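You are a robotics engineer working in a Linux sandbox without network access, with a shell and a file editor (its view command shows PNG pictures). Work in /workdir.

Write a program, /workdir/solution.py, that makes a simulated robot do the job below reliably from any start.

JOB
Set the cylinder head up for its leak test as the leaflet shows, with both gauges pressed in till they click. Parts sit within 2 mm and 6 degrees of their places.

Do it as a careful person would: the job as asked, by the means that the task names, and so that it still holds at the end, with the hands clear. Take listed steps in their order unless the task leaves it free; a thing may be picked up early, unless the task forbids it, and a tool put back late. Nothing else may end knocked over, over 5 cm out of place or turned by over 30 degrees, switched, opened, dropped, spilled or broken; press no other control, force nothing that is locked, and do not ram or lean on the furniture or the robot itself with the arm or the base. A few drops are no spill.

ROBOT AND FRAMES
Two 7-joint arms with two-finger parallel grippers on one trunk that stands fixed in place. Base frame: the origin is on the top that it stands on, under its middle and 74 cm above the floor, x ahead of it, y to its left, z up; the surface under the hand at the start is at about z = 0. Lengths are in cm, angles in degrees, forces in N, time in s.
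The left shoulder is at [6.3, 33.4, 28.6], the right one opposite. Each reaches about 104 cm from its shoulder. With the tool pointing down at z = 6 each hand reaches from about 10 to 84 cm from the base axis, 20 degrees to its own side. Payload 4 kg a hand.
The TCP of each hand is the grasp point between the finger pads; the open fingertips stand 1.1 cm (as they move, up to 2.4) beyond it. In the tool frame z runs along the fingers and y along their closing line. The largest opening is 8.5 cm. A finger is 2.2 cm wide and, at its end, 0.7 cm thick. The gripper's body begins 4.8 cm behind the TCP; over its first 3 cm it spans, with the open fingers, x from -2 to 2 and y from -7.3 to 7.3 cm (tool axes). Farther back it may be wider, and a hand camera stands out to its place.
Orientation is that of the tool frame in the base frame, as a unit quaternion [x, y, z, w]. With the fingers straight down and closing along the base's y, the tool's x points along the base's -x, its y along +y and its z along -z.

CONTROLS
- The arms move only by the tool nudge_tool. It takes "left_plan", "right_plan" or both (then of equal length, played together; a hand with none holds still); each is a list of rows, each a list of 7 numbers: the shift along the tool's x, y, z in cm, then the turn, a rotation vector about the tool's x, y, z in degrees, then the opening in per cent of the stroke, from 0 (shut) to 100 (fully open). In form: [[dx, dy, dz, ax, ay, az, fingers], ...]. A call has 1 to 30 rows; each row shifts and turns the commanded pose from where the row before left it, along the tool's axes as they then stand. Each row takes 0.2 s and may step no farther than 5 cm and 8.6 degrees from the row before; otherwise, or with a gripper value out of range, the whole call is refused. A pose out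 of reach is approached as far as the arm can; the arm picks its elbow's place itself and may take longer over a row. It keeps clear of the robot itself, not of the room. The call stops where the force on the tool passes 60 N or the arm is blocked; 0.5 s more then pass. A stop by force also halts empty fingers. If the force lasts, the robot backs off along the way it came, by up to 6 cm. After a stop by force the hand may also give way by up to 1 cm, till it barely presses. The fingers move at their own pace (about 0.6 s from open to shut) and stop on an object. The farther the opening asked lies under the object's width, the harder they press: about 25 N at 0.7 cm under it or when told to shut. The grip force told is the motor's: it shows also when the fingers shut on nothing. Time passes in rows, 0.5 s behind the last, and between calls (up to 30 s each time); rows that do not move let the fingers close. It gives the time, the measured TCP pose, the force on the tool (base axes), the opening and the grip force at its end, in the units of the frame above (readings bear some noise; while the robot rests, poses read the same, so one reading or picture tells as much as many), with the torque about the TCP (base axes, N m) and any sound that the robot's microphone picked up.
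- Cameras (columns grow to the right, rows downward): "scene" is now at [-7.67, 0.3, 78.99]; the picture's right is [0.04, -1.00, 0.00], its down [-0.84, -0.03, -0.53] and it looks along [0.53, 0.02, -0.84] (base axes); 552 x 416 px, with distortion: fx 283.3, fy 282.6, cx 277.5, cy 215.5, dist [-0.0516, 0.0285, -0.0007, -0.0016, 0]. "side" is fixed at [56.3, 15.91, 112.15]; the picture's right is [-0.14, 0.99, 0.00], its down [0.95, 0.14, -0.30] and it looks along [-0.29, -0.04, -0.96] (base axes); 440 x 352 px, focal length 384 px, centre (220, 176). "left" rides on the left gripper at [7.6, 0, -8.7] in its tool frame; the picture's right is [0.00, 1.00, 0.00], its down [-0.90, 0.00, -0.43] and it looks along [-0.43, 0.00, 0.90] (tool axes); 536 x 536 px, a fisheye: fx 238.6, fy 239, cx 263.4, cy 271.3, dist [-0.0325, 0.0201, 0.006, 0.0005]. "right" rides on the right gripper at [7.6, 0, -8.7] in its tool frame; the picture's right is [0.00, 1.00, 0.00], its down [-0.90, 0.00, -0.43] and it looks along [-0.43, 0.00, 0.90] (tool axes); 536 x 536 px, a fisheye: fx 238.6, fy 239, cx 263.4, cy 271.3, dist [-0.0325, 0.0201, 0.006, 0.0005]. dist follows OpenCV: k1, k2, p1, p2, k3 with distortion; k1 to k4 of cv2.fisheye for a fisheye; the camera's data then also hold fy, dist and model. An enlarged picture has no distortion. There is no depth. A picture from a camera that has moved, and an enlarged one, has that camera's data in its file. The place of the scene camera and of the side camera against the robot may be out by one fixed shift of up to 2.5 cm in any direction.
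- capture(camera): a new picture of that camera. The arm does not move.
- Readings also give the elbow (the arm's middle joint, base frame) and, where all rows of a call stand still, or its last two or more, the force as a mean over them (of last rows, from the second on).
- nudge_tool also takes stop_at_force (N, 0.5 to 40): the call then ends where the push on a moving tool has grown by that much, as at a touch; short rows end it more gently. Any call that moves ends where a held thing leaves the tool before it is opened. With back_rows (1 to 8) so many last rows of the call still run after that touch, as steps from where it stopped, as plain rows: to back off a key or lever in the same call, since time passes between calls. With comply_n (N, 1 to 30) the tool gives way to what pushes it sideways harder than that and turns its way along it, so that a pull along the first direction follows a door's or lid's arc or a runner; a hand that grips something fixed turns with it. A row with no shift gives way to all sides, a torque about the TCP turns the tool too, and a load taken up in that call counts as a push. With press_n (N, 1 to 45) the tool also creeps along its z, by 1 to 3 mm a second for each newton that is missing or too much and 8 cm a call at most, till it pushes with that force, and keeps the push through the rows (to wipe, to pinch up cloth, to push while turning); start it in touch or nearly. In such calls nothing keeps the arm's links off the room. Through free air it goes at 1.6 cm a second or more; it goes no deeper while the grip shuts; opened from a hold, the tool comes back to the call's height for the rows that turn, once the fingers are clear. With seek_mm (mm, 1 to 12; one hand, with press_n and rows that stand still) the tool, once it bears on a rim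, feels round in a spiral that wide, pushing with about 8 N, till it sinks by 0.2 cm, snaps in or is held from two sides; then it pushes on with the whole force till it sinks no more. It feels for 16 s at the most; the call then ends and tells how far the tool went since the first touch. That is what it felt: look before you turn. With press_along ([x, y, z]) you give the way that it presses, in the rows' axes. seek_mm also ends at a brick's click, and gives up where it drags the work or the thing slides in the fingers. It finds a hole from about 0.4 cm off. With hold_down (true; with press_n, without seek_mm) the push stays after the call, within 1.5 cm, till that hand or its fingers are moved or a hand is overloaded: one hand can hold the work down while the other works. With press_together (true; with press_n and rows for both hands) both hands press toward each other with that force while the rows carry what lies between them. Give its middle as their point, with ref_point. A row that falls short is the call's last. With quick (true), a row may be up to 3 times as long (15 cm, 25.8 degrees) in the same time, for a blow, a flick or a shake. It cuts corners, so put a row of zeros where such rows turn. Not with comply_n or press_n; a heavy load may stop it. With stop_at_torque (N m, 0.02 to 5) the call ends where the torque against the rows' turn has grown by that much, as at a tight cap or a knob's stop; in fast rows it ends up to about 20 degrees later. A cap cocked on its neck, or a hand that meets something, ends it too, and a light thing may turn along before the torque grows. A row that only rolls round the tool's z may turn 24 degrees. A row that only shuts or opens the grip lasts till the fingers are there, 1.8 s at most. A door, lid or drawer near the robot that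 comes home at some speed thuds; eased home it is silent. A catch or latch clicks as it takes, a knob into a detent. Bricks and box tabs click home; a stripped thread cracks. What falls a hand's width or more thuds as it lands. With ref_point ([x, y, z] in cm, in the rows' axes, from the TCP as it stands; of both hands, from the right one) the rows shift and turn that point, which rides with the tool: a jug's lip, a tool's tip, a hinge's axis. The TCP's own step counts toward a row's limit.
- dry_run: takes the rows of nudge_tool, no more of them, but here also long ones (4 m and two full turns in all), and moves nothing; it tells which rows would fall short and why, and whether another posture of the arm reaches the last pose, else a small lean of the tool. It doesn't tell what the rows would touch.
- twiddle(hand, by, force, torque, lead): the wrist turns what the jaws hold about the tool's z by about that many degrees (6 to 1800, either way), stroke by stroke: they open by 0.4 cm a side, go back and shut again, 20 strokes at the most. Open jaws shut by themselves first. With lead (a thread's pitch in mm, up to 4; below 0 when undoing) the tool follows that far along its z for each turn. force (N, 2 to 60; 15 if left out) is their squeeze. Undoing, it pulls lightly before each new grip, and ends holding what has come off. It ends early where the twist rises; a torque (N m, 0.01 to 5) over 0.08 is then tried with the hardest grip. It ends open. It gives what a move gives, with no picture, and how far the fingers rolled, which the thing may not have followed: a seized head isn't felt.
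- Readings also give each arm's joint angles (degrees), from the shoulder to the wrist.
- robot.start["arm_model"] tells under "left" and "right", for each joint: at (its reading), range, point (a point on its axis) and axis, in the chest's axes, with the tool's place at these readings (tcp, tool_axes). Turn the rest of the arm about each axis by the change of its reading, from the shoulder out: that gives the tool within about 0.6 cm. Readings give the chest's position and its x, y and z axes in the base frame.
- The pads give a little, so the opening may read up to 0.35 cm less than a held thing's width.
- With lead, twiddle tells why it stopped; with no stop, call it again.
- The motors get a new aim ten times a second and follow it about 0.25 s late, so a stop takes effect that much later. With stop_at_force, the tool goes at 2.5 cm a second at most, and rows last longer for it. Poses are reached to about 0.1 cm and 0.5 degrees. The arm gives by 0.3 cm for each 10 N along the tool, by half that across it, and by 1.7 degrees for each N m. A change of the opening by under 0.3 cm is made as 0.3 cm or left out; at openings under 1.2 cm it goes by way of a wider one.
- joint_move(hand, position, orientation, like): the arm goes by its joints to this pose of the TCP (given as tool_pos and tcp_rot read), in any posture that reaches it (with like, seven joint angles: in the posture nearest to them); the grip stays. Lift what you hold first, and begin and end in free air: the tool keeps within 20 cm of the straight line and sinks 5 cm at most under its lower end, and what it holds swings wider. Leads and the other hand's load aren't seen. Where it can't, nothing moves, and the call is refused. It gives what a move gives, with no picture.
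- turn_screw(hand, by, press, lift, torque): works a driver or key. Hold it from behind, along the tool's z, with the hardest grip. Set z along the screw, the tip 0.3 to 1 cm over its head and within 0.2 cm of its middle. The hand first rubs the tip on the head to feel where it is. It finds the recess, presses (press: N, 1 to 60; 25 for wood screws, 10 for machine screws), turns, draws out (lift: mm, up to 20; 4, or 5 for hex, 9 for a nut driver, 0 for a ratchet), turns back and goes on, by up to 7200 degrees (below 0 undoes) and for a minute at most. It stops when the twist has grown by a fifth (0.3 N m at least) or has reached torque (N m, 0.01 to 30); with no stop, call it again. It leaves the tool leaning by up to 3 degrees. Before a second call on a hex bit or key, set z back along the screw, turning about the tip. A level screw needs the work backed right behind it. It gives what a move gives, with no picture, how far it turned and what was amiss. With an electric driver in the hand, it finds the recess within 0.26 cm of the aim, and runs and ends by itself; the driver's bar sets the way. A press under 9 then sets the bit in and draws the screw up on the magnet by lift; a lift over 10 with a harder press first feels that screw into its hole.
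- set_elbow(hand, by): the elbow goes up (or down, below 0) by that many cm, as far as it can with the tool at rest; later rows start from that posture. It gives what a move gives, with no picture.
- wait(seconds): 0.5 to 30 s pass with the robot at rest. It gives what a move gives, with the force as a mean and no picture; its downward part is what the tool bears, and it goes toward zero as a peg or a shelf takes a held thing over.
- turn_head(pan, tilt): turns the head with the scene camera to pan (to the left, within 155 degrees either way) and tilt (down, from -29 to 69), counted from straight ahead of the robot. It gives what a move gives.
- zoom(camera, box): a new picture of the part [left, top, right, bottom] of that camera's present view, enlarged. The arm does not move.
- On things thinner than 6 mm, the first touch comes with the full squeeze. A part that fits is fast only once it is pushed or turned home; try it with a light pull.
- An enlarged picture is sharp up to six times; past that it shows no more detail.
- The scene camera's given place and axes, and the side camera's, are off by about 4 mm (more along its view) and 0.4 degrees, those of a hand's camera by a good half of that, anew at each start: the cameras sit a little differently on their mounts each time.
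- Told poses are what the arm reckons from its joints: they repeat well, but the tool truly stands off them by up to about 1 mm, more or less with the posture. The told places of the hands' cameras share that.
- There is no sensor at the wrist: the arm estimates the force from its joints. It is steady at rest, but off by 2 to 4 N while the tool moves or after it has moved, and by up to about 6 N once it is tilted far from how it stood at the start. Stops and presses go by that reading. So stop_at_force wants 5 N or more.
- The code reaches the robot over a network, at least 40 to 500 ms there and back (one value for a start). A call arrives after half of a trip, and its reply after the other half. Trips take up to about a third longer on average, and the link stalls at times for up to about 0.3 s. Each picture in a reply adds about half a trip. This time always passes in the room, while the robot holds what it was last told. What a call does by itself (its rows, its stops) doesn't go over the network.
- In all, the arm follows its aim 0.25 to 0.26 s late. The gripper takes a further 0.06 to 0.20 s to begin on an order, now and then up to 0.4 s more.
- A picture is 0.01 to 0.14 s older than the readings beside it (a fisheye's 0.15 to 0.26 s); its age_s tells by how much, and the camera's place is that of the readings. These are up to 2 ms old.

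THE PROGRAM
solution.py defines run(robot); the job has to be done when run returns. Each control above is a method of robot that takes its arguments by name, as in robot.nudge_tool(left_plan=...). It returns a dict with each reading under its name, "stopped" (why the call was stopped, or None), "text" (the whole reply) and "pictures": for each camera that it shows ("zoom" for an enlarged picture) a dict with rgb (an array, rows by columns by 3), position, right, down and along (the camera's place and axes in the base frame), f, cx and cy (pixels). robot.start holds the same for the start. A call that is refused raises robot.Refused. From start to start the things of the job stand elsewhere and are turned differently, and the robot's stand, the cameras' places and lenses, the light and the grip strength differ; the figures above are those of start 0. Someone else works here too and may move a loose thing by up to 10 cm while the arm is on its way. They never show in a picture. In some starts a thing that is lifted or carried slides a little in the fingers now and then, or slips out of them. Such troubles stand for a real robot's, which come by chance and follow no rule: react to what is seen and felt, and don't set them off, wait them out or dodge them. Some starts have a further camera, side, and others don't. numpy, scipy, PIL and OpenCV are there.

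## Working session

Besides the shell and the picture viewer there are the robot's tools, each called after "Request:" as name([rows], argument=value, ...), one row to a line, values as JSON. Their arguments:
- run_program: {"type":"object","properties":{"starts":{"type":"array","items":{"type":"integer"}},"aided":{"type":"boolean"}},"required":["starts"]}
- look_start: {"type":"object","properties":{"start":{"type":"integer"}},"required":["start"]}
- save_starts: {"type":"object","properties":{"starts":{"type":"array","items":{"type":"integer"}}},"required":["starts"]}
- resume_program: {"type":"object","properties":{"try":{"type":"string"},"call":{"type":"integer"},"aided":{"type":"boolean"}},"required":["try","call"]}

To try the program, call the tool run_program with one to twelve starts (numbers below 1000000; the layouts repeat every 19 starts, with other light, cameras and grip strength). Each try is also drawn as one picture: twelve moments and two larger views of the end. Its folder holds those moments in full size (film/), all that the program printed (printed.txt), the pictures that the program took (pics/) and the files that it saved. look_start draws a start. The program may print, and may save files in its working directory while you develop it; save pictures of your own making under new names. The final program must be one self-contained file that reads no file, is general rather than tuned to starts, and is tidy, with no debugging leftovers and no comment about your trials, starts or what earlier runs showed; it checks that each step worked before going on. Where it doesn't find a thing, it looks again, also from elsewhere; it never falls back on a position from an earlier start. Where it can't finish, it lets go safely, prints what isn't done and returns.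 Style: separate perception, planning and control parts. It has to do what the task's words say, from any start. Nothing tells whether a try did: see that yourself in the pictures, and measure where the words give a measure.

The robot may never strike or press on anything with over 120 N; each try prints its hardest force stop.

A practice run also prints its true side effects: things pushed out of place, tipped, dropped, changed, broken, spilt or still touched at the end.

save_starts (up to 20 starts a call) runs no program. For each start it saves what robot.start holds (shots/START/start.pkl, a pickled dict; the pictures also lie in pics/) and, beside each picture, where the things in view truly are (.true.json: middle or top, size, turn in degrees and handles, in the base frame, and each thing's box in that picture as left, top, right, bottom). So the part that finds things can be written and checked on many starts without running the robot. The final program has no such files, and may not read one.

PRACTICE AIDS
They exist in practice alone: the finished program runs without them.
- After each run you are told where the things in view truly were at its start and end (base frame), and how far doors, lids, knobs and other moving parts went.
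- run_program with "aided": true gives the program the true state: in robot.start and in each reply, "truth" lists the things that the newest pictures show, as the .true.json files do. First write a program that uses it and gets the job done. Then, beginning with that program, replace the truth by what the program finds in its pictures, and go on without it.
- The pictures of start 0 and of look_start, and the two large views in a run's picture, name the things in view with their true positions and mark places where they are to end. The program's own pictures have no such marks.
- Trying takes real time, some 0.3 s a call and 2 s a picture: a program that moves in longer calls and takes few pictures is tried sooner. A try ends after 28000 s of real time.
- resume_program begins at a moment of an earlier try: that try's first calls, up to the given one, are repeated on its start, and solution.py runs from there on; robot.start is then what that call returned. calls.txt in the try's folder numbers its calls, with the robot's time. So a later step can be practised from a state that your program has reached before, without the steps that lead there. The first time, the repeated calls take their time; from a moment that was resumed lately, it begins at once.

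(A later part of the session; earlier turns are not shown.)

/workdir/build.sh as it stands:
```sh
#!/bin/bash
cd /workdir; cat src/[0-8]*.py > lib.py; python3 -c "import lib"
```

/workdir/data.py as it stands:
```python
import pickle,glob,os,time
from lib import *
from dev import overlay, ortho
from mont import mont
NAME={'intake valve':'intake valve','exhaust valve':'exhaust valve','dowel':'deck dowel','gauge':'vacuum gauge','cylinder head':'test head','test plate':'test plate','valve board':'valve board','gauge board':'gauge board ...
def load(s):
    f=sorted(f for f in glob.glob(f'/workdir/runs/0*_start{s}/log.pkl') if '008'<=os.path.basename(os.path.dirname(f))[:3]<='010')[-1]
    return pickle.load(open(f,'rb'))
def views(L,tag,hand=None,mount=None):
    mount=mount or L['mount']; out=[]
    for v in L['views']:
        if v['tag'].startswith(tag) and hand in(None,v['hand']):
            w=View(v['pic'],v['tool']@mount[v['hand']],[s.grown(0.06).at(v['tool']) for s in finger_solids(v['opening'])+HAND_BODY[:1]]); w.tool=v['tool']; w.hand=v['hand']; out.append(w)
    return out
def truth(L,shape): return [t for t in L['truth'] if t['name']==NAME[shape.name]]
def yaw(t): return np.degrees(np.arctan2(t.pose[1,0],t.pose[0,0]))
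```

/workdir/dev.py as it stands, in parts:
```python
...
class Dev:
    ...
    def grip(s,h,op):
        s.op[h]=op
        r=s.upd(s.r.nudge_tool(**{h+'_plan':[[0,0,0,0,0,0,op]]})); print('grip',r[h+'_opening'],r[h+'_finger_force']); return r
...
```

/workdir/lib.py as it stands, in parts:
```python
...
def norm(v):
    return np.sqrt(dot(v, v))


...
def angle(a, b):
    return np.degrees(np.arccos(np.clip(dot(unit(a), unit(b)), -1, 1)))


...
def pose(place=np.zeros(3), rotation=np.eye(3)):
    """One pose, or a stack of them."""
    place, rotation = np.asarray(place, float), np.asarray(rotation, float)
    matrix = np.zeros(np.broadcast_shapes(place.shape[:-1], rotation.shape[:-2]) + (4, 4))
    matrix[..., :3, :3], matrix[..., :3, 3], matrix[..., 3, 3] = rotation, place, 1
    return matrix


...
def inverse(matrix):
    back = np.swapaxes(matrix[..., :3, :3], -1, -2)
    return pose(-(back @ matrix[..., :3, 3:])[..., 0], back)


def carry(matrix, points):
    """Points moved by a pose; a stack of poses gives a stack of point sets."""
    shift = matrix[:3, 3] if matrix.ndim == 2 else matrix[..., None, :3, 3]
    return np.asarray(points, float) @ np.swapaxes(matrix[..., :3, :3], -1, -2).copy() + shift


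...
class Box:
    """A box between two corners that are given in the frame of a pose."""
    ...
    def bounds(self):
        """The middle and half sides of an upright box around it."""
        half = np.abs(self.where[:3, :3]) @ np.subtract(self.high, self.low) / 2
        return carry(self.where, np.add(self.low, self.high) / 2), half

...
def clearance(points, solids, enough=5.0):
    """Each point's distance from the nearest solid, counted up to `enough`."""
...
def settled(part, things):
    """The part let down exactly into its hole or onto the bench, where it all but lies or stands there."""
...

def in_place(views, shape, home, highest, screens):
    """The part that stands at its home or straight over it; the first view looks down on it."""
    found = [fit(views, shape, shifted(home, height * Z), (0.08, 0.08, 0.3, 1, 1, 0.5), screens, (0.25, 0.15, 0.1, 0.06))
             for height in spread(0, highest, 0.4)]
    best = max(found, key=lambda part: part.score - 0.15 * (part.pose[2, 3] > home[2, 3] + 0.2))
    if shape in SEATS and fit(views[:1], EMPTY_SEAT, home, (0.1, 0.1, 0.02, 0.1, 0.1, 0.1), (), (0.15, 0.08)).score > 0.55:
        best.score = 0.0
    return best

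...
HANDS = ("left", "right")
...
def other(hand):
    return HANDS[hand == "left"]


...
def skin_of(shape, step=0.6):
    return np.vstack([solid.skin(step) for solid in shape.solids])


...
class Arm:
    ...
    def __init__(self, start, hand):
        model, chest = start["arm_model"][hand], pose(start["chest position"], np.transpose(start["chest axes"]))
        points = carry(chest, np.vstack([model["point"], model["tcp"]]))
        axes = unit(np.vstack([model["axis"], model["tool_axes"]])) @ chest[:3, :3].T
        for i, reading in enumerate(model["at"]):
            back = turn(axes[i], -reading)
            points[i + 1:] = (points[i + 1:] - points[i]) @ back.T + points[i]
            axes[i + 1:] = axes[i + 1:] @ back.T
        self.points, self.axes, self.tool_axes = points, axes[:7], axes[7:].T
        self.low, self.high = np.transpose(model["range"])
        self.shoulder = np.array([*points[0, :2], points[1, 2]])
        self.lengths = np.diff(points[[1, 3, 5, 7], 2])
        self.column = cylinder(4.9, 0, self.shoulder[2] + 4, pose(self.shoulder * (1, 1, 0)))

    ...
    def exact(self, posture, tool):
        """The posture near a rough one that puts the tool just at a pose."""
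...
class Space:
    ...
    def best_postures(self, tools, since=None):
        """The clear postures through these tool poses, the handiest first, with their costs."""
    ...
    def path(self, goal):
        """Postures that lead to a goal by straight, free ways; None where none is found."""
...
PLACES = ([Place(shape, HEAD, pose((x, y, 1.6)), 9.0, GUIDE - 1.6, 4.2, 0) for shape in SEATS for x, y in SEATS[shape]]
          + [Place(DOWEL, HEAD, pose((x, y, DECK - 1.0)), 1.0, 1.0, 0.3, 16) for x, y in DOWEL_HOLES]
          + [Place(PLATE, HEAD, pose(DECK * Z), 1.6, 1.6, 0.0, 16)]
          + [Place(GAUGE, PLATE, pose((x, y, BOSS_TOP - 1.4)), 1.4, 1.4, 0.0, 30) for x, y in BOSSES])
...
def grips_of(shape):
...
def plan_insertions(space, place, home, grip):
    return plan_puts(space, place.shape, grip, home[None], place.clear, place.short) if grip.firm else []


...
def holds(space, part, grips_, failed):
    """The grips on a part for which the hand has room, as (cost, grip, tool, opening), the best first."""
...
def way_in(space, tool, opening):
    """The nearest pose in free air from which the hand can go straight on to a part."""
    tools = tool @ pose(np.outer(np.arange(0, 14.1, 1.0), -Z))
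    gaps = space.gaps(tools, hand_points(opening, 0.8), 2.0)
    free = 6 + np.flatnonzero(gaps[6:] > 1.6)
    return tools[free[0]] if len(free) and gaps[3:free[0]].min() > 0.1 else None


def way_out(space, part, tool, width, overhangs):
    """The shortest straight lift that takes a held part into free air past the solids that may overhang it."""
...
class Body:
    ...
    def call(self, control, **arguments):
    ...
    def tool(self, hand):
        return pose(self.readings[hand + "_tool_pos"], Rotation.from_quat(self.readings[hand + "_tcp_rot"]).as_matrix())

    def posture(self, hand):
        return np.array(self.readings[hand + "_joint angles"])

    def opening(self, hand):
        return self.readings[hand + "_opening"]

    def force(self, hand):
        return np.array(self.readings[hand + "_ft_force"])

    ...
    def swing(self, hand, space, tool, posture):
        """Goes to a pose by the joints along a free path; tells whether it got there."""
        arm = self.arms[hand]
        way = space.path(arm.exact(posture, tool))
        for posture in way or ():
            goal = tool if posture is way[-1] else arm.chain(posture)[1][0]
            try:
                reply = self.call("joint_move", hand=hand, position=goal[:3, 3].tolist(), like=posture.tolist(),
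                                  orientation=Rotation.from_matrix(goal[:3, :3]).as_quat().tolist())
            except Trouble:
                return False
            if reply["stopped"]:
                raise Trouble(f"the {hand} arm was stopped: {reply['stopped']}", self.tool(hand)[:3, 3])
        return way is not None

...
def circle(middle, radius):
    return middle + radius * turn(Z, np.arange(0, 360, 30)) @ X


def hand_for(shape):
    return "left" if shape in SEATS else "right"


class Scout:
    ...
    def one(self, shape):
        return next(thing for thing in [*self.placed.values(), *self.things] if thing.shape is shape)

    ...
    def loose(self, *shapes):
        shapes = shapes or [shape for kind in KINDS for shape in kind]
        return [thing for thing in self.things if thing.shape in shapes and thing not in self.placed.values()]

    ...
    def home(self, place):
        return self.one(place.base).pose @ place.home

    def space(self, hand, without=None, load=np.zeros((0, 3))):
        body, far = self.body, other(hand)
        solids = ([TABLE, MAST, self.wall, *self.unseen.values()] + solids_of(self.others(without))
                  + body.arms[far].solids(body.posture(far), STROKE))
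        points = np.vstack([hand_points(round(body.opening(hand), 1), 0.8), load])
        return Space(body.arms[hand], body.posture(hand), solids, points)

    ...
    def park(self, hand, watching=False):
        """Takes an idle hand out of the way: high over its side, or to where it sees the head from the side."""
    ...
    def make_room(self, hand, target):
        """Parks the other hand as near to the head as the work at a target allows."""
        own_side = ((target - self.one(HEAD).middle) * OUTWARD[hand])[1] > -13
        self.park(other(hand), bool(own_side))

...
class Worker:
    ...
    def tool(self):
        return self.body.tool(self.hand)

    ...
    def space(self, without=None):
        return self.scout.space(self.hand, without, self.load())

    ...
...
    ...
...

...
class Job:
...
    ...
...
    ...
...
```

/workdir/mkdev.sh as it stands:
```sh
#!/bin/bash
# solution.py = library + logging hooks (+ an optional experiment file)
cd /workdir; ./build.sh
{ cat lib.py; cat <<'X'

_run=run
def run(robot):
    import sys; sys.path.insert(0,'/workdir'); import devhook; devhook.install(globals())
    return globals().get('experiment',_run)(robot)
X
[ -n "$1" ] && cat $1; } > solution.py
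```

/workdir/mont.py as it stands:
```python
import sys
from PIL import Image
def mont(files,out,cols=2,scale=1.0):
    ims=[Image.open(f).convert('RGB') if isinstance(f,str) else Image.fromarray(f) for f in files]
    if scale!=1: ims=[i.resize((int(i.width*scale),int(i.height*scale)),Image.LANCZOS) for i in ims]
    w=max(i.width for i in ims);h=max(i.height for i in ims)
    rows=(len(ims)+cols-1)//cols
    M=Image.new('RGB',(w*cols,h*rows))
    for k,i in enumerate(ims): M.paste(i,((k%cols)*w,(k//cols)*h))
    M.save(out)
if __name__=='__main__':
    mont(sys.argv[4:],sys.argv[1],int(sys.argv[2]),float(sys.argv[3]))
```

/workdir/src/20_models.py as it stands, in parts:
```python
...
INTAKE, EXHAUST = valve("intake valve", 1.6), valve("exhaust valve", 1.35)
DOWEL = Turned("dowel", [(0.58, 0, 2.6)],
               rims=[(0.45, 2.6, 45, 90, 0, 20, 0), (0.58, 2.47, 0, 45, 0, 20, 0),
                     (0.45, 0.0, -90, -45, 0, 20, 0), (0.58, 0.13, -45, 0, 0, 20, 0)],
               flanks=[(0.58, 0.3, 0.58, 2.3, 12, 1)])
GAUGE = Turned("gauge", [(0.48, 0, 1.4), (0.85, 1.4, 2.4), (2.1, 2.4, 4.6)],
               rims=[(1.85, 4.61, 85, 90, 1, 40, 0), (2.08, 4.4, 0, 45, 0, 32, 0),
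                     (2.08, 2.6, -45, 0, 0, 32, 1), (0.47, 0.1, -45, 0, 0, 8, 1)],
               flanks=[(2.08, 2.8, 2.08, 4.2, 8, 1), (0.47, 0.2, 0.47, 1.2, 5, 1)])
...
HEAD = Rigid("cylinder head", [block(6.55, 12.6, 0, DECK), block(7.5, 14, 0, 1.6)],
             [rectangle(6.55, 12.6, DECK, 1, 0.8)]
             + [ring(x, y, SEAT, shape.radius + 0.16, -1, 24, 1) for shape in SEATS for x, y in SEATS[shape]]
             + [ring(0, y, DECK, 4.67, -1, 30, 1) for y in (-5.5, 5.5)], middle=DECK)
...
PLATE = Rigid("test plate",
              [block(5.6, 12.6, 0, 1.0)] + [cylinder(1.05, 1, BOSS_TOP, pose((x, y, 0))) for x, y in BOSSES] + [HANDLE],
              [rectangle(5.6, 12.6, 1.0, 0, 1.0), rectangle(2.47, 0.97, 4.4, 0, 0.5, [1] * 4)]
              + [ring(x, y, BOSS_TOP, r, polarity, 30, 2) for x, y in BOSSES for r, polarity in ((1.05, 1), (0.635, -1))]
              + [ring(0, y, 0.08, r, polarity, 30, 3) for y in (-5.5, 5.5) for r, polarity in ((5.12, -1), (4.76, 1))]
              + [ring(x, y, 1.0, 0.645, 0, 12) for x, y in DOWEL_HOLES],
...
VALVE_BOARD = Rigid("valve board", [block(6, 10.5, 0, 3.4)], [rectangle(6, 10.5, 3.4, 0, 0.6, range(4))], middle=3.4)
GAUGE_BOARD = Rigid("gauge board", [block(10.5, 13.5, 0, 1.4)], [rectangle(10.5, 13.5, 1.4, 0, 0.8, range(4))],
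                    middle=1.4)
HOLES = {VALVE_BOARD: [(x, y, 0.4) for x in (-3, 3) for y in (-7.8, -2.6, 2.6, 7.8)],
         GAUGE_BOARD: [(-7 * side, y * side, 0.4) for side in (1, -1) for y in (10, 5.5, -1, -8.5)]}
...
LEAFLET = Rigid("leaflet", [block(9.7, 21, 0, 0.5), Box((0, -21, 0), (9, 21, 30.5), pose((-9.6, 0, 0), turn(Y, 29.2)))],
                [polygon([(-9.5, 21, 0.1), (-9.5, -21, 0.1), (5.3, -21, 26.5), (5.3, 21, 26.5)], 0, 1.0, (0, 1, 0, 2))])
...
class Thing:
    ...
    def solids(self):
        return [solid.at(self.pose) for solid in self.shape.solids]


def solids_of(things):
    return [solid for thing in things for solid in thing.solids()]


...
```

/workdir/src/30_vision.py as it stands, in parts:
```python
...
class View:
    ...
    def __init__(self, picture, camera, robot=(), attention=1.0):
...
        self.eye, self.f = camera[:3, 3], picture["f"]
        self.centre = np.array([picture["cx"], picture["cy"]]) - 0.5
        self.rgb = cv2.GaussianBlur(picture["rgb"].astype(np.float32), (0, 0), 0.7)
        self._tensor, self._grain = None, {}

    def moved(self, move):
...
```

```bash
        tool, part.pose = move @ pick.tool, move @ part.pose
        legs = [(move @ pick.standoff, 1.0), (tool @ pose(-2.5 * Z), 1.0), (tool, 0.25)]
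        if self.slide(*legs):
            body.set_opening(hand, 0)
        if not max(pick.grip.width - 0.4, 0.1) < body.opening(hand) < pick.grip.width + 0.3:
            body.set_opening(hand, max(pick.opening, body.opening(hand) + 0.4))
            self.slide((legs[0][0], 1.0), force=15)
            raise Trouble(f"the {name} was not gripped", part.middle)
        self.part, self.grip = part, pick.grip
        scout.things.remove(part)
        if not self.lift(pick.lift):
            raise Trouble(f"the {name} is caught", part.middle)
        body.rest(hand)
        seen = self.held([body.view(hand, carry(self.tool, self.load()), margin=1.5)], self.tool)
        if seen.score > SURE and self.has_slid(inverse(seen.pose) @ self.tool):
            self.grip = replace(self.grip, tool=inverse(seen.pose) @ self.tool)
        self.failed.pop()

    def failures(self, part):
        return sum(clearance(tool[:3, 3], part.solids()) < 3 for tool in self.failed)

    def held(self, views, tool):
        """The held part as these views show it."""
        pads = tool @ pose((fingertip(self.grip.width) - 0.6) * Z)
        return in_hand(views, self.part.shape, tool @ inverse(self.grip.tool), pads)

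    def has_slid(self, hold):
        """Whether the part lies much differently in the hand than it did."""
        shape = self.part.shape
        marks = skin_of(shape, 5.0) if shape is PLATE else np.array([0 * Z, shape.length * Z])
        return norm(carry(inverse(hold), marks) - carry(inverse(self.grip.tool), marks)).max() > 0.9

    def measure(self, place):
        """Finds the held part against its place.  Gives it, what sets the told poses right, and whether it has slid."""
        base, shape = self.scout.one(place.base), self.part.shape
        expected = Thing(shape, self.tool @ inverse(self.grip.tool))
        mouth = self.scout.home(place)[:3, 3] + place.clear * Z
        points = np.vstack([carry(expected.pose, skin_of(shape)), circle(mouth, 3.5)])
        screens = [solid.grown(0.2) for solid in expected.solids()[shape is PLATE:]]
        views = self.scout.both_views(self.hand, base, points[points[:, 2] > DECK - 0.5], screens)
        self.check_grip()
        for view in views:
            view.robot += screens_of([base])
        tool = views[0].camera @ inverse(self.body.mount[self.hand])
        seen = self.held(views, tool)
        if seen.score < 0.45:
            raise Trouble(f"the {shape.name} does not show in the hand")
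        hold = inverse(seen.pose) @ tool
        slid, self.grip = self.has_slid(hold), replace(self.grip, tool=hold)
        return seen, self.tool @ inverse(tool), slid

    def line_up(self, place, put=None):
        """Brings the held part just over its place.  Gives the plan, and the tool's pose at which the part is home."""
        for _ in range(6):
            if put is None:
                puts = plan_insertions(self.space(), place, self.scout.home(place), self.grip)
                put = puts[self.swing([(put.hover, put.posture) for put in puts])]
            _, told, slid = self.measure(place)
            goal = told @ put.home @ self.grip.tool
            over = shifted(goal, (place.clear + 0.7) * Z)
            length, turned = gap(self.tool, over)
            if slid:
                self.lift(HOVER * Z * (length < HOVER) + 0.1 * Z)
                put = None
            elif length < 0.6 and turned < 2:
                return put, goal
            else:
                self.slide((shifted(over, max(self.tool[2, 3] - over[2, 3] - 1.5, 0) * Z), 1.0), (over, 0.5))
        raise Trouble(f"the {place.shape.name} cannot be lined up")

    def insert(self, place):
        """Puts the held part into its place and lets go of it there."""
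        put = None
        for offset in POKES:
            put, goal = self.line_up(place, put)
            goal = shifted(goal, offset)

            def at(height):
                return shifted(goal, height * Z)

            inside = max(place.entry - 0.8, put.short)
            self.slide((at(place.clear + 0.5), 0.3), (at(place.entry + 0.3), 0.4), (at(inside), 0.12), (at(put.short), 0.4))
            if self.tool[2, 3] < goal[2, 3] + max(place.entry - 1.2, put.short + 0.4) and self.has_entered(place):
                if place.push and not put.short:
                    self.push(goal, place.push)
                return self.release()
            self.lift(at(place.clear + 0.7)[:3, 3] - self.tool[:3, 3])
        raise Trouble(f"the {place.shape.name} does not go in")

    def has_entered(self, place):
        """Whether the held part has gone down with the hand, and has not given way in the fingers."""
        seen, home = self.measure(place)[0], self.scout.home(place)
        off = (seen.pose - home)[:3, 3]
        return place.shape is DOWEL or off[2] < place.entry - 0.7 and norm(off[:2]) < 0.7

    def push(self, goal, force):
        """Pushes down with a force; the arm gives a little for each newton."""
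        self.slide((shifted(goal, -(0.4 + 0.035 * force) * Z), 0.12), force=force)

    def press(self, place, force):
        """Presses a part that stands in its place home with the shut fingers."""
        shape, part = place.shape, self.scout.placed[place]
        top = shape.solids[-1].high[2] + fingertip(0)
        fingers = Grip(pose(top * Z, turn(Y, 180)), -1.0)
        self.body.set_opening(self.hand, 0)
        puts = plan_puts(self.space(part), shape, fingers, part.pose[None], 1.0, 0.0, 10)
        goal = puts[self.swing([(put.hover, put.posture) for put in puts])].home @ fingers.tool
        self.slide((shifted(goal, 0.4 * Z), 0.4))
        self.push(pose(goal[:3, 3] + (self.scout.home(place) - part.pose)[2, 3] * Z, goal[:3, :3]), force)
        self.lift(5 * Z)

    def set_downs(self, space, part, grip):
        around = self.scout.one(BOARDS[hand_for(part.shape)]).middle
        return plan_set_downs(space, part, grip, around)

    def put_down(self):
        """Lays the held part on a free spot of the bench; gives that spot."""
        puts = self.set_downs(self.space(), self.part, self.grip)
        put = puts[self.swing([(put.hover, put.posture) for put in puts])]
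        goal = shifted(put.home @ self.grip.tool, (put.short + 0.05) * Z)
        self.slide((shifted(goal, 1.2 * Z), 0.5), (goal, 0.2), force=6)
        part = self.release()
        part.pose = put.home
        self.scout.things.append(part)
        return part.middle


# =============================================================================
# Control: the job
# =============================================================================

class Job:
    """Fills the places in the leaflet's order, and works around what goes wrong."""

    SETBACKS = 14               # so many for one place end the job

    def __init__(self, robot):
        self.body = Body(robot)
        self.scout = Scout(self.body)
        self.worker = Worker(self.body, self.scout)
        self.done, self.doubt, self.unchecked = [], None, None

    def picks(self, hand, part, place):
        """Ways for a hand to take a part so that it can go to that place, or with no place to a free spot."""
        scout, worker = self.scout, self.worker
        space = scout.space(hand, part)
        if place:
            usable = [grip for grip in grips_of(part.shape) if grip.firm]
            puts = functools.partial(plan_insertions, space, place, scout.home(place))
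        else:
            usable, puts = grips_of(part.shape), functools.partial(worker.set_downs, space, part)
        overhangs = solids_of(thing for thing in scout.others(part) if thing.shape not in HOLES)
        return plan_picks(space, part, usable, overhangs, puts, worker.failed)

    def choose(self, place):
        """The hand, its picks and whether they lead straight to the place.

        A part that cannot go there as it lies is first set aside, or else a part that is in its way.
        """
        scout, worker, side = self.scout, self.worker, hand_for(place.shape)
        parts = sorted(scout.loose(place.shape), key=lambda part: (worker.failures(part), -part.middle[2]))
        skip = worker.failures(parts[0]) // 2
        parts = [part for part in parts if worker.failures(part) // 2 == skip]
        in_the_way = [thing for thing in scout.loose() if thing not in parts and any(
            clearance(carry(thing.pose, skin_of(thing.shape)), part.solids()).min() < 3.5 for part in parts)]
        options = [(hand, candidates, direct) for hand in (side, other(side))
                   for candidates, direct in ((parts, True), (parts, False), (in_the_way, False))]
        for hand, candidates, direct in options[skip % 6:] + options[:skip % 6]:
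            for part in candidates:
                scout.make_room(hand, part.middle)
                picks = self.picks(hand, part, place if direct else None)
                if picks:
                    return hand, picks, direct
        raise Trouble(f"no {place.shape.name} can be gripped", parts[0].middle)

    def tidy_up(self):
        """After a setback: frees the hand, and looks at what has come of it."""
        worker, scout = self.worker, self.scout
        worker.come_clear()
        if worker.part:
            scout.survey(worker.hand, worker.put_down() * (1, 1, 0), 13)
        if self.unchecked:
            self.confirm(self.unchecked)
        if self.doubt is not None:
            where, self.doubt = self.doubt, None
            scout.look_around(worker.hand, where)

    def confirm(self, place):
        """Looks whether a part has come home, presses it there if need be, and notes the place as done."""
        scout, worker, home = self.scout, self.worker, self.scout.home(place)
        ways = [(0.15, 0.1, -1), (-0.1, -0.2, -1), (0.1, -0.15, -1), (-0.2, 0.1, -1)]
        part = scout.placed[place]
        for attempt, way in enumerate(ways):
            seen = scout.inspect(worker.hand, place, way)
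            if seen is None:
                continue
            clicked = place.shape is not GAUGE or self.body.clicks > self.clicks or attempt > 1
            if seen.pose[2, 3] < home[2, 3] + 0.2 and clicked:
                part.pose, self.unchecked = home, None
                self.done.append(place)
                return True
            part.pose = shifted(home, (seen.pose - home)[2, 3] * Z)
            worker.press(place, max(place.push, 8) + 4 * attempt)
        scout.things.remove(scout.placed.pop(place))
        self.unchecked = None
        self.doubt = home[:3, 3] * (1, 1, 0) + DECK * Z
        return False

    def fill(self, place):
        """One move towards filling a place."""
        scout, worker, side = self.scout, self.worker, hand_for(place.shape)
        if not scout.things:
            scout.find_fixtures()
        for hand in reversed(HANDS):
            if hand not in scout.calibrated:
                scout.calibrate(hand)
        self.tidy_up()
        if place in self.done:
            return
        if side in scout.unseen:
            scout.first_look(side)
        if not scout.search(place.shape):
            raise Trouble(f"no {place.shape.name} was found")
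        hand, picks, direct = self.choose(place)
        worker.take(hand, picks)
        if direct:
            scout.make_room(hand, scout.one(HEAD).middle)
            self.clicks = self.body.clicks
            part = worker.insert(place)
            part.pose = scout.home(place)
            scout.things.append(part)
            scout.placed[place], self.unchecked = part, place
            self.confirm(place)

    def run(self):
        for place in PLACES:
            for _ in range(self.SETBACKS):
                if place in self.done:
                    break
                try:
                    self.fill(place)
                except Trouble as trouble:
                    print("Setback:", trouble)
                    self.doubt = self.doubt if trouble.where is None else trouble.where
            if place not in self.done:
                break
        self.finish()

    def finish(self):
        """Lets go of what is still held, takes the hands clear and tells what is not done."""
        self.doubt = self.unchecked = None
        try:
            self.tidy_up()
            for hand in HANDS:
                self.scout.park(hand)
        except Trouble as trouble:
            print("Setback:", trouble)
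        undone = [place.shape.name for place in PLACES if place not in self.done]
        print("Not done: " + ", ".join(undone) if undone else "The head is set up for its leak test.")


def run(robot):
    Job(robot).run()
E
rm src/80_job.py; sed -i 's/from dataclasses import dataclass, field/from dataclasses import dataclass, field, replace/' src/00_head.py; ./build.sh && wc -l lib.py
```

```text
 822.0     nudge r [27.58 -6.23 18.77] F [-3.7  0.2 15.5] op 0.0 rows 5   {'heard': 'snap'}
2009 lib.py
```

```bash
cd /workdir && cat > sub.py <<'E'
def sub(f,a,b,n=1):
    f='/workdir/src/'+f if not f.startswith('/') else f
    import glob; f=glob.glob(f+'*')[0]
    s=open(f).read(); assert s.count(a)>=1,(f,a); open(f,'w').write(s.replace(a,b) if n==0 else s.replace(a,b,n))
E
python3 - <<'E'
from sub import sub
sub('30','''self.picture, self.camera, self.robot, self.attention = picture, camera, list(robot), attention
''','''self.picture, self.camera, self.attention = picture, camera, attention
''')
sub('30','''        self._tensor, self._grain = None, {}
''','''        self.robot = [solid for solid in robot if self.may_show(solid)]
        self._tensor, self._grain = None, {}

    def may_show(self, solid):
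        middle, half = solid.bounds()
        local, size = carry(inverse(self.camera), middle), np.array(self.rgb.shape[1::-1])
        spans = np.degrees(np.arctan(norm(size) / 2 / self.f) + np.arcsin(min(norm(half) / norm(local), 1)))
        return angle(local, np.r_[size / 2 - self.centre, self.f]) < 1.2 * spans or norm(local) < norm(half)
''')
sub('85','''            scout.make_room(hand, scout.one(HEAD).middle)
''','')
sub('85','''                put = puts[self.swing([(put.hover, put.posture) for put in puts])]
            _, told''','''                put = puts[self.swing([(put.hover, put.posture) for put in puts])]
                self.scout.park(other(self.hand), watching=True)
            _, told''')
sub('85','''self.done, self.doubt, self.unchecked = [], None, None''','''self.done, self.doubt, self.unchecked, self.clicks = [], None, None, 0''')
E
cat > devhook.py <<'E'
"""Development hooks: logs calls and fits, saves overlays and checkpoints."""
import time, pickle, traceback, functools, cv2, numpy as np, os, glob
def install(G,robot):
    log=open('trace.txt','w'); S=dict(t=0,n=0,calls=0); t0=time.time()
    np.set_printoptions(precision=2,suppress=True,linewidth=200)
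    def say(*a): print('%6.1f'%S['t'],*a,file=log,flush=True)
    G['say']=say; G['S']=S
    Body=G['Body']; call=Body.call; gap=G['gap']; angle=G['angle']; Z=G['Z']; inverse=G['inverse']; carry=G['carry']
    def logged_call(self,control,**a):
        try: r=call(self,control,**a)
        except G['Trouble'] as e: say('    REFUSED',str(e)[:200]); raise
        S['t']=r.get('time',S['t']); S['body']=self; S['calls']+=1
        h=a.get('hand') or ('left' if 'left_plan' in a else 'right' if 'right_plan' in a else None)
        if h:
            if control=='joint_move': extra='dq %.0f'%np.abs(self.posture(h)-a['like']).max()
            else: extra='rows %d'%len(a.get(h+'_plan',()))
            say('   ',control[:5],h[0],self.tool(h)[:3,3],'F',self.force(h).round(0),'op',self.opening(h),extra,(r['stopped'] or '')[:110],r.get('heard') or '','REACH' if 'reach' in r['text'] else '')
        elif r.get('heard'): say('    heard',r['heard'])
        return r
    Body.call=logged_call
    view=Body.view
    def logged_view(self,hand,*a,**k):
        v=view(self,hand,*a,**k); S['n']+=1; v.picture['n']=S['n']
        pickle.dump(dict(pic={k:x for k,x in v.picture.items() if k!='im'},camera=v.camera,tool=self.tool(hand),opening=self.opening(hand),hand=hand,robot=[(type(s).__name__,s.low,s.high,s.where) for s in v.robot]),open('v%03d.pkl'%S['n'],'wb'))
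        S['last']=S.get('last','')+' %d%s'%(S['n'],hand[0]); return v
    Body.view=logged_view
    def ns(): return 'v'+S.pop('last','')
    def draw(v,t,col=None):
        im=v.picture.setdefault('im',v.picture['rgb'].copy())
        _,px,_,_,_,vis=G['trace'](v,t.shape,t.pose[None],list(v.robot))
        for u in px[vis]: cv2.circle(im,tuple(np.round(u*16).astype(int)),14,col or((0,255,0) if isinstance(t.shape,G['Turned']) else (255,0,255)),-1,cv2.LINE_AA,4)
        cv2.imwrite('o%03d.jpg'%v.picture['n'],im[...,::-1],[1,92])
    def wrap(name,show):
        f=G.get(name)
        if f is None: return
        def g(*a,**k):
            t=time.time(); r=f(*a,**k)
            try: show(r,time.time()-t,*a,**k)
            except Exception: say(traceback.format_exc())
            return r
        G[name]=g
    def six(a,b):
        d=inverse(a)@b; return d[:3,3],G['rotvec'](d[:3,:3]).round(1)
    def s_spot(r,dt,v,part,*a,**k): draw(v,r); say('  spot',ns(),r.shape.name,'%.2f'%r.score,r.middle,'d',r.middle-part.middle,'%.1f'%angle(r.axis,part.axis))
    def s_reg(r,dt,v,th,*a,**k):
        draw(r[0],th,(0,200,255)); S['reg']=S.get('reg','')+' %.2f %s'%(r[1],carry(r[0].camera@inverse(v.camera),th.middle)-th.middle)
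    def s_hand(r,dt,views,shape,guess,pads):
        for v in views: draw(v,r)
        pickle.dump(dict(shape=shape.name,guess=guess,pads=pads,pose=r.pose,views=[(v.picture['n'],v.camera,[(type(s).__name__,s.low,s.high,s.where) for s in v.robot]) for v in views]),open('h%03d.pkl'%views[0].picture['n'],'wb'))
        say('  in_hand',ns(),'%.2f'%r.score,'tip',r.pose[:3,3],'d',(r.pose-guess)[:3,3],'turn %.1f'%angle(r.axis,guess[:3,2]),'lean %.1f'%angle(r.axis,Z),'| reg'+S.pop('reg',''),'t%.1f'%dt)
    def s_place(r,dt,views,shape,home,highest,screens):
        for v in views: draw(v,r)
        pickle.dump(dict(shape=shape.name,home=home,highest=highest,screens=[(type(s).__name__,s.low,s.high,s.where) for s in screens],views=[(v.picture['n'],v.camera,[(type(s).__name__,s.low,s.high,s.where) for s in v.robot]) for v in views]),open('p%03d.pkl'%views[0].picture['n'],'wb'))
        say('  in_place',ns(),shape.name,'%.2f'%r.score,(r.pose-home)[:3,3],'lean %.1f'%angle(r.axis,Z),'| reg'+S.pop('reg',''))
    def s_parts(r,dt,views,wanted,middle,reach,things):
        pickle.dump(dict(wanted={k.name:n for k,n in wanted.items()},middle=middle,reach=reach,things=[(t.shape.name,t.pose) for t in things],views=[v.picture['n'] for v in views]),open('f%03d.pkl'%views[0].picture['n'],'wb'))
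        say('  found',ns(),list(wanted.values()),['%s %.2f %s %.0f'%(p.shape.name[0],p.score,p.middle.round(1),angle(p.axis,Z)) for p in r],'t%.0f'%dt)
    def s_fix(r,dt,*a,**k): say('  fixture',r.shape.name,'%.2f'%r.score,r.middle,'t%.0f'%dt)
    def s_cal(r,dt,*a,**k): say('  calibrate',ns(),*six(np.eye(4),r[0]),'%.2f'%r[1].score,r[1].middle)
    def s_picks(r,dt,space,part,grips,*a,**k):
        d=lambda p:'w%.1f pitch %.0f op %.1f cost %.1f z%s lift %s'%(p.grip.width,np.degrees(np.arctan2(-p.grip.tool[0,2],-p.grip.tool[2,2])),p.opening,p.cost,p.tool[:3,2],p.lift)
        say('  picks',part.shape.name,part.middle,'%.0f'%angle(part.axis,Z),len(r),d(r[0]) if r else '','t%.1f'%dt)
    for n,f in dict(spot=s_spot,register=s_reg,in_hand=s_hand,in_place=s_place,find_parts=s_parts,find_fixture=s_fix,calibrate=s_cal,plan_picks=s_picks).items(): wrap(n,f)
    G['draw']=draw
    def method(cls,name):
        f=getattr(cls,name)
        def g(self,*a,**k):
            if name=='fill': save(self)
            say(name.upper(),*[x if isinstance(x,(str,int,float)) else getattr(getattr(x,'shape',None),'name',x if isinstance(x,np.ndarray) and x.size<4 else '') for x in a],'| call %d real %.0f'%(S['calls'],time.time()-t0))
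            try: return f(self,*a,**k)
            except G['Trouble'] as e:
                if not getattr(e,'said',0): say('!! TROUBLE',e); e.said=1
                raise
            except Exception:
                say(traceback.format_exc()); raise
        setattr(cls,name,g)
    for cls in('Scout','Worker','Job'):
        for name in('survey','take','insert','fill','confirm','press','put_down','finish','audit'):
            if hasattr(G[cls],name): method(G[cls],name)
    # checkpoints
    shapes={v.name:v for v in G.values() if isinstance(v,(G['Rigid'],G['Turned']))}; PL=G['PLACES']
    def save(job):
        if job.worker.part is not None: return
        sc=job.scout; B=lambda b:(b.low,b.high)
        D=dict(things=[(t.shape.name,t.pose) for t in sc.things],placed={PL.index(p):sc.things.index(t) for p,t in sc.placed.items()},wall=B(sc.wall),unseen={k:B(b) for k,b in sc.unseen.items()},
               calibrated=sc.calibrated,parked=sc.parked,mount=job.body.mount,told=job.body.told_mount,asked=job.body.asked,done=[PL.index(p) for p in job.done],doubt=job.doubt,failed=job.worker.failed,hand=job.worker.hand,calls=S['calls'],n=S['n'],
               key=[job.body.readings[h+'_tool_pos'] for h in G['HANDS']],time=S['t'],arm_model=robot.start.get('arm_model'))
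        pickle.dump(D,open('c%04d.pkl'%S['calls'],'wb'))
    init=G['Job'].__init__
    def resumed(job,robot):
        init(job,robot); t=robot.start.get('time',0)
        if t<1: return
        best=None
        for f in sorted(glob.glob('/workdir/runs/*/c[0-9]*.pkl')):
            D=pickle.load(open(f,'rb')); d=np.abs(np.array(D['key'])-[robot.start[h+'_tool_pos'] for h in G['HANDS']]).max()+0.02*abs(D['time']-t)
            if best is None or d<best[0]: best=d,f,D
        d,f,D=best; say('RESUME',f,d); sc=job.scout; Box=G['Box']
        sc.things=[G['Thing'](shapes[n],P) for n,P in D['things']]; sc.placed={PL[i]:sc.things[j] for i,j in D['placed'].items()}
        sc.wall=Box(*D['wall']); sc.unseen={k:Box(*b) for k,b in D['unseen'].items()}; sc.calibrated=D['calibrated']; sc.parked=D['parked']
        job.body.mount=D['mount']; job.body.told_mount=D['told']; job.body.asked=D['asked']; job.done=[PL[i] for i in D['done']]; job.doubt=D['doubt']; job.worker.failed=D['failed']; job.worker.hand=D['hand']; S['calls']=D['calls']+2
    G['Job'].__init__=resumed
E
sed -i 's/devhook.install(globals())/devhook.install(globals(),robot)/' mkdev.sh
cat > tmp/t10.py <<'E'
import sys; sys.path.insert(0,'/workdir')
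from data import *
SH={s.name:s for s in(HEAD,LEAFLET,VALVE_BOARD,GAUGE_BOARD,INTAKE,EXHAUST,DOWEL,GAUGE,PLATE)}
def desc(p):
    z=p.grip.tool[:3,2]; pitch=np.degrees(np.arctan2(-z[0],-z[2]))
    return '%s%.0f:%s%.0f/%.1f'%(p.part.shape.name[0],angle(p.part.axis,Z),'p' if p.grip.width<.5 else 's' if p.grip.width<.6 else '',pitch,p.cost)
class Fake:
    Refused=KeyError
    def __init__(s,start): s.start=start
def world(s):
    W=pickle.load(open(f'tmp/world{s}.pkl','rb')); st=pickle.load(open(f'shots/{s}/start.pkl','rb')) if os.path.exists(f'shots/{s}/start.pkl') else W['start']
    job=Job(Fake(st)); sc=job.scout; sc.things=[Thing(SH[n],P) for n,P in W['things']]; sc.unseen={}
    for t in sc.loose(): t.pose=settled(t,sc.things).pose
    sc.wall=Box((sc.things[0].pose[0,3]+39,-200,-50),(150,200,200))
    def swing(hand,space,tool,posture):
        if space.path(job.body.arms[hand].exact(posture,tool)) is None: return False
        R=job.body.readings; R[hand+'_joint angles']=posture; R[hand+'_tool_pos']=tool[:3,3]; R[hand+'_tcp_rot']=Rotation.from_matrix(tool[:3,:3]).as_quat(); return True
    job.body.swing=swing; job.body.rest=lambda h:0; job.body.set_opening=lambda h,w:job.body.readings.update({h+'_opening':w})
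    return job
if __name__=='__main__':
  for s in map(int,sys.argv[1:]):
    job=world(s); sc=job.scout; out=[]; t0=time.time()
    for h in HANDS: sc.park(h)
    for place in PLACES:
        for k in range(5):
            if not sc.loose(place.shape): out.append('MISSING'); break
            try: hand,picks,direct=job.choose(place)
            except Trouble: out.append('FAIL%s'%sc.loose(place.shape)[0].middle.round(1)); break
            p=picks[0]; out.append(('' if hand==hand_for(place.shape) else 'OTHER')+('' if direct else 'aside ')+desc(p)+('' if sc.parked.get(other(hand)) else '(blind)'))
            if direct: p.part.pose=sc.home(place); sc.placed[place]=p.part; sc.park(hand); break
            p.part.pose=job.worker.set_downs(sc.space(hand,p.part),p.part,p.grip)[0].home
    print(s,*out,'t%.0f'%(time.time()-t0),flush=True)
E
./build.sh; export OMP_NUM_THREADS=1; (python3 tmp/t10.py 0 1 3 4 9 10 > tmp/o1 2>&1 &  python3 tmp/t10.py 11 12 15 16 17 18 > tmp/o2 2>&1; wait; cat tmp/o1 tmp/o2)
```

```text
0 i0:-0/1.6 i81:-15/4.0 aside i58:p90/3.7 i81:-60/3.3 FAIL[26.6 40.6  1. ] e0:-0/1.7 e1:-0/1.8 e0:-0/1.7 aside e83:p90/3.3 e83:-75/4.9 d0:-0/2.4 d180:-15/2.0 t6:-0/1.5 g0:15/1.5 g0:15/1.8 t57
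1 i0:-15/2.2 i1:-0/1.6 i1:-0/1.7 i58:-60/3.6 e0:-0/1.7 e0:-0/2.1 e1:-0/2.2 aside e180:s135/4.6 e83:75/4.4 d0:-0/2.2 d0:-0/2.2 t0:-0/1.5 g0:15/1.8 g1:-0/1.5 t42
3 i0:-15/2.1 i0:-30/2.6 i4:-15/2.3 OTHERi81:75/7.9(blind) e0:-15/2.3 e0:-15/2.2 e0:-15/2.5 e1:-0/2.4 d0:-15/3.7 d0:-30/4.4 t0:15/1.9 g0:30/2.2 g1:30/2.0 t41
4 i0:-0/2.0 i1:-15/2.7 i0:-0/2.0 OTHERaside i81:p90/5.2(blind) i81:-60/3.8 e1:-0/2.0 e0:-15/2.7 e0:-0/2.1 e83:-75/6.7 d0:15/3.8 d0:30/4.2 t9:-0/1.5 g0:30/1.9 g1:15/1.8 t42
9 i0:-15/2.2 i1:-0/1.7 i0:-15/2.2 i81:-75/4.7 e1:-15/2.2 e83:-45/4.8 aside e83:p90/3.7 e83:-60/4.2 aside e83:p90/3.2 e83:-60/3.8 d0:15/3.7 d0:15/3.8 t0:-0/1.7 g0:30/1.9 g1:15/1.8 t51
10 i1:-0/2.0 i0:-15/2.6 i1:-0/2.0 i4:-0/2.1 e0:-15/2.6 e73:-15/4.6 e59:-60/4.5 FAIL[22.1 35.4  0.8] d0:-30/3.3 OTHERd180:-0/2.7(blind) t0:15/1.8 g0:15/1.8 g1:15/1.7 t39
11 i1:-15/2.1 i0:-15/2.3 i58:-60/4.1 aside e100:p90/6.8 OTHERaside i81:p90/5.3(blind) i81:-60/3.2 e0:-15/2.2 e0:-15/2.4 e0:-0/1.9 e83:-75/4.3 d0:-15/3.7 d180:-0/2.7 t0:-0/1.6 g1:30/2.2 g0:30/1.9 t55
12 i1:-15/2.2 i1:-15/2.3 aside i69:s75/3.1 i81:-60/4.2 MISSING e0:-15/2.3 e0:-15/2.2 e83:-30/4.3 e83:-45/4.6 d0:-15/3.7 d0:-0/1.8 t0:15/1.9 g1:30/2.1 g1:30/1.9 t38
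15 i1:-0/1.5 i0:-0/1.6 i1:-0/1.5 i1:-0/1.5 e0:-0/1.5 aside e180:s135/4.8 e83:-60/5.9 aside e83:p90/3.2 aside e83:p90/3.0 aside e83:p90/3.0 aside e83:p90/3.0 aside e83:p90/3.0 aside e83:p90/3.0 aside e83:p90/3.0 aside e83:p90/3.0 aside e83:p90/3.0 aside e83:p90/3.0 d180:-0/1.5 FAIL[ 28.7 -11.2   0.6] t6:-0/1.4 g1:15/1.7 g90:45/3.0 t95
16 i2:-0/1.5 i2:-0/1.6 i69:-75/6.4 i81:-75/3.8 e0:-0/1.5 e2:-0/1.6 e0:-0/1.5 e2:-0/1.6 d180:-0/1.7 d0:-0/1.8 t5:-0/1.5 g2:-15/1.8 g0:15/1.8 t37
17 i1:-30/3.1 i1:-15/2.7 i2:15/2.9 aside i81:p90/4.2 i81:-60/3.7 e2:-15/3.0 e2:15/2.9 e83:-45/4.7 FAIL[16.4 26.3  0.8] d0:60/6.1 d180:-30/3.3 t0:-0/1.5 g1:30/2.2 g0:30/1.9 t43
18 i1:-0/2.0 i0:-0/1.8 i0:-0/1.8 i3:-0/2.0 e0:-0/1.9 e72:-60/4.7 aside e83:p90/4.9 e83:-60/4.1 aside e83:p90/3.8 e83:-45/4.0 d0:-0/2.3 d0:-0/2.4 t5:-0/1.4 g0:15/1.6 g0:15/1.6 t41
```

```bash
cd /workdir && cat > tmp/t12.py <<'E'
import sys; sys.path.insert(0,'/workdir'); sys.path.insert(0,'/workdir/tmp')
from t10 import *
np.set_printoptions(precision=2,suppress=True)
s=int(sys.argv[1]); C=np.array(list(map(float,sys.argv[2:4])))
job=world(s); sc=job.scout
part=min(sc.things,key=lambda t:norm(t.middle[:2]-C)); hand=hand_for(part.shape)
for t in sc.loose(part.shape):
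    if t is not part: sc.things.remove(t)
for h in HANDS: sc.park(h)
for hand in (hand,other(hand)):
  sc.make_room(hand,part.middle); sp=sc.space(hand,part)
  print(hand,part.shape.name,part.middle,part.axis, 'board gap',clearance(carry(part.pose,skin_of(part.shape,.2)),sp.solids[1:]).min())
  H=holds(sp,part,grips_of(part.shape),[]); print(len(H))
  place=[p for p in PLACES if p.shape is part.shape][0]
  over=solids_of(t for t in sc.things if t is not part and t.shape not in HOLES)
  for cost,g,tool,op in H[:int(sys.argv[4]) if len(sys.argv)>4 else 5]:
    z=g.tool[:3,2]
    print('%.2f'%cost,'w',g.width,'pitch %.0f'%np.degrees(np.arctan2(-z[0],-z[2])),tool[:3,2].round(2),tool[:3,0].round(1),op,'post',len(sp.best_postures([tool])[1]),'in',way_in(sp,tool,op) is not None,'out',way_out(sp,part,tool,g.width,over),'puts',len(plan_insertions(sp,place,sc.home(place),g)),len(job.worker.set_downs(sp,part,g)))
E
export OMP_NUM_THREADS=1; python3 tmp/t12.py 0 26.6 40.6; python3 tmp/t12.py 10 22.1 35.4; python3 tmp/t12.py 17 16.4 26.3; python3 tmp/t12.py 15 28.7 -11.2; python3 tmp/t11.py 4 10 17 18
```

```text
left intake valve [26.63 40.63  0.96] [-0.01  0.99  0.16] board gap 0.03816870086227908
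0
right intake valve [26.63 40.63  0.96] [-0.01  0.99  0.16] board gap 0.03816870086227908
0
left exhaust valve [22.06 35.43  0.83] [-0.07  0.99  0.13] board gap 0.012133721809370002
0
right exhaust valve [22.06 35.43  0.83] [-0.07  0.99  0.13] board gap 0.012133721809370002
4
3.31 w 0.4 pitch 90 [ 0.15  0.14 -0.98] [1.  0.  0.2] 2.0 post 0 in False out [0. 0. 6.] puts 0 5
3.39 w 0.4 pitch 90 [ 0.15  0.14 -0.98] [1.  0.  0.2] 2.0 post 0 in False out [0. 0. 6.] puts 0 5
3.72 w 0.4 pitch 90 [ 0.15  0.14 -0.98] [1.  0.  0.2] 1.0 post 0 in False out [0. 0. 6.] puts 0 5
3.81 w 0.4 pitch 90 [ 0.15  0.14 -0.98] [1.  0.  0.2] 1.0 post 0 in False out [0. 0. 6.] puts 0 5
left exhaust valve [16.36 26.3   0.83] [ 0.17 -0.98  0.13] board gap 0.5206516518597554
0
right exhaust valve [16.36 26.3   0.83] [ 0.17 -0.98  0.13] board gap 0.5206516518597554
2
3.25 w 2.7 pitch -75 [ 0.13  0.16 -0.98] [-0.2  1.   0.1] 4.300000000000001 post 27 in False out None puts 4 2
3.75 w 2.7 pitch -75 [ 0.13  0.16 -0.98] [-0.2  1.   0.1] 3.3000000000000003 post 27 in False out None puts 4 2
right dowel [ 28.65 -11.18   0.58] [0.01 1.   0.  ] board gap 0.866905410474903
0
left dowel [ 28.65 -11.18   0.58] [0.01 1.   0.  ] board gap 0.866905410474903
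0
```

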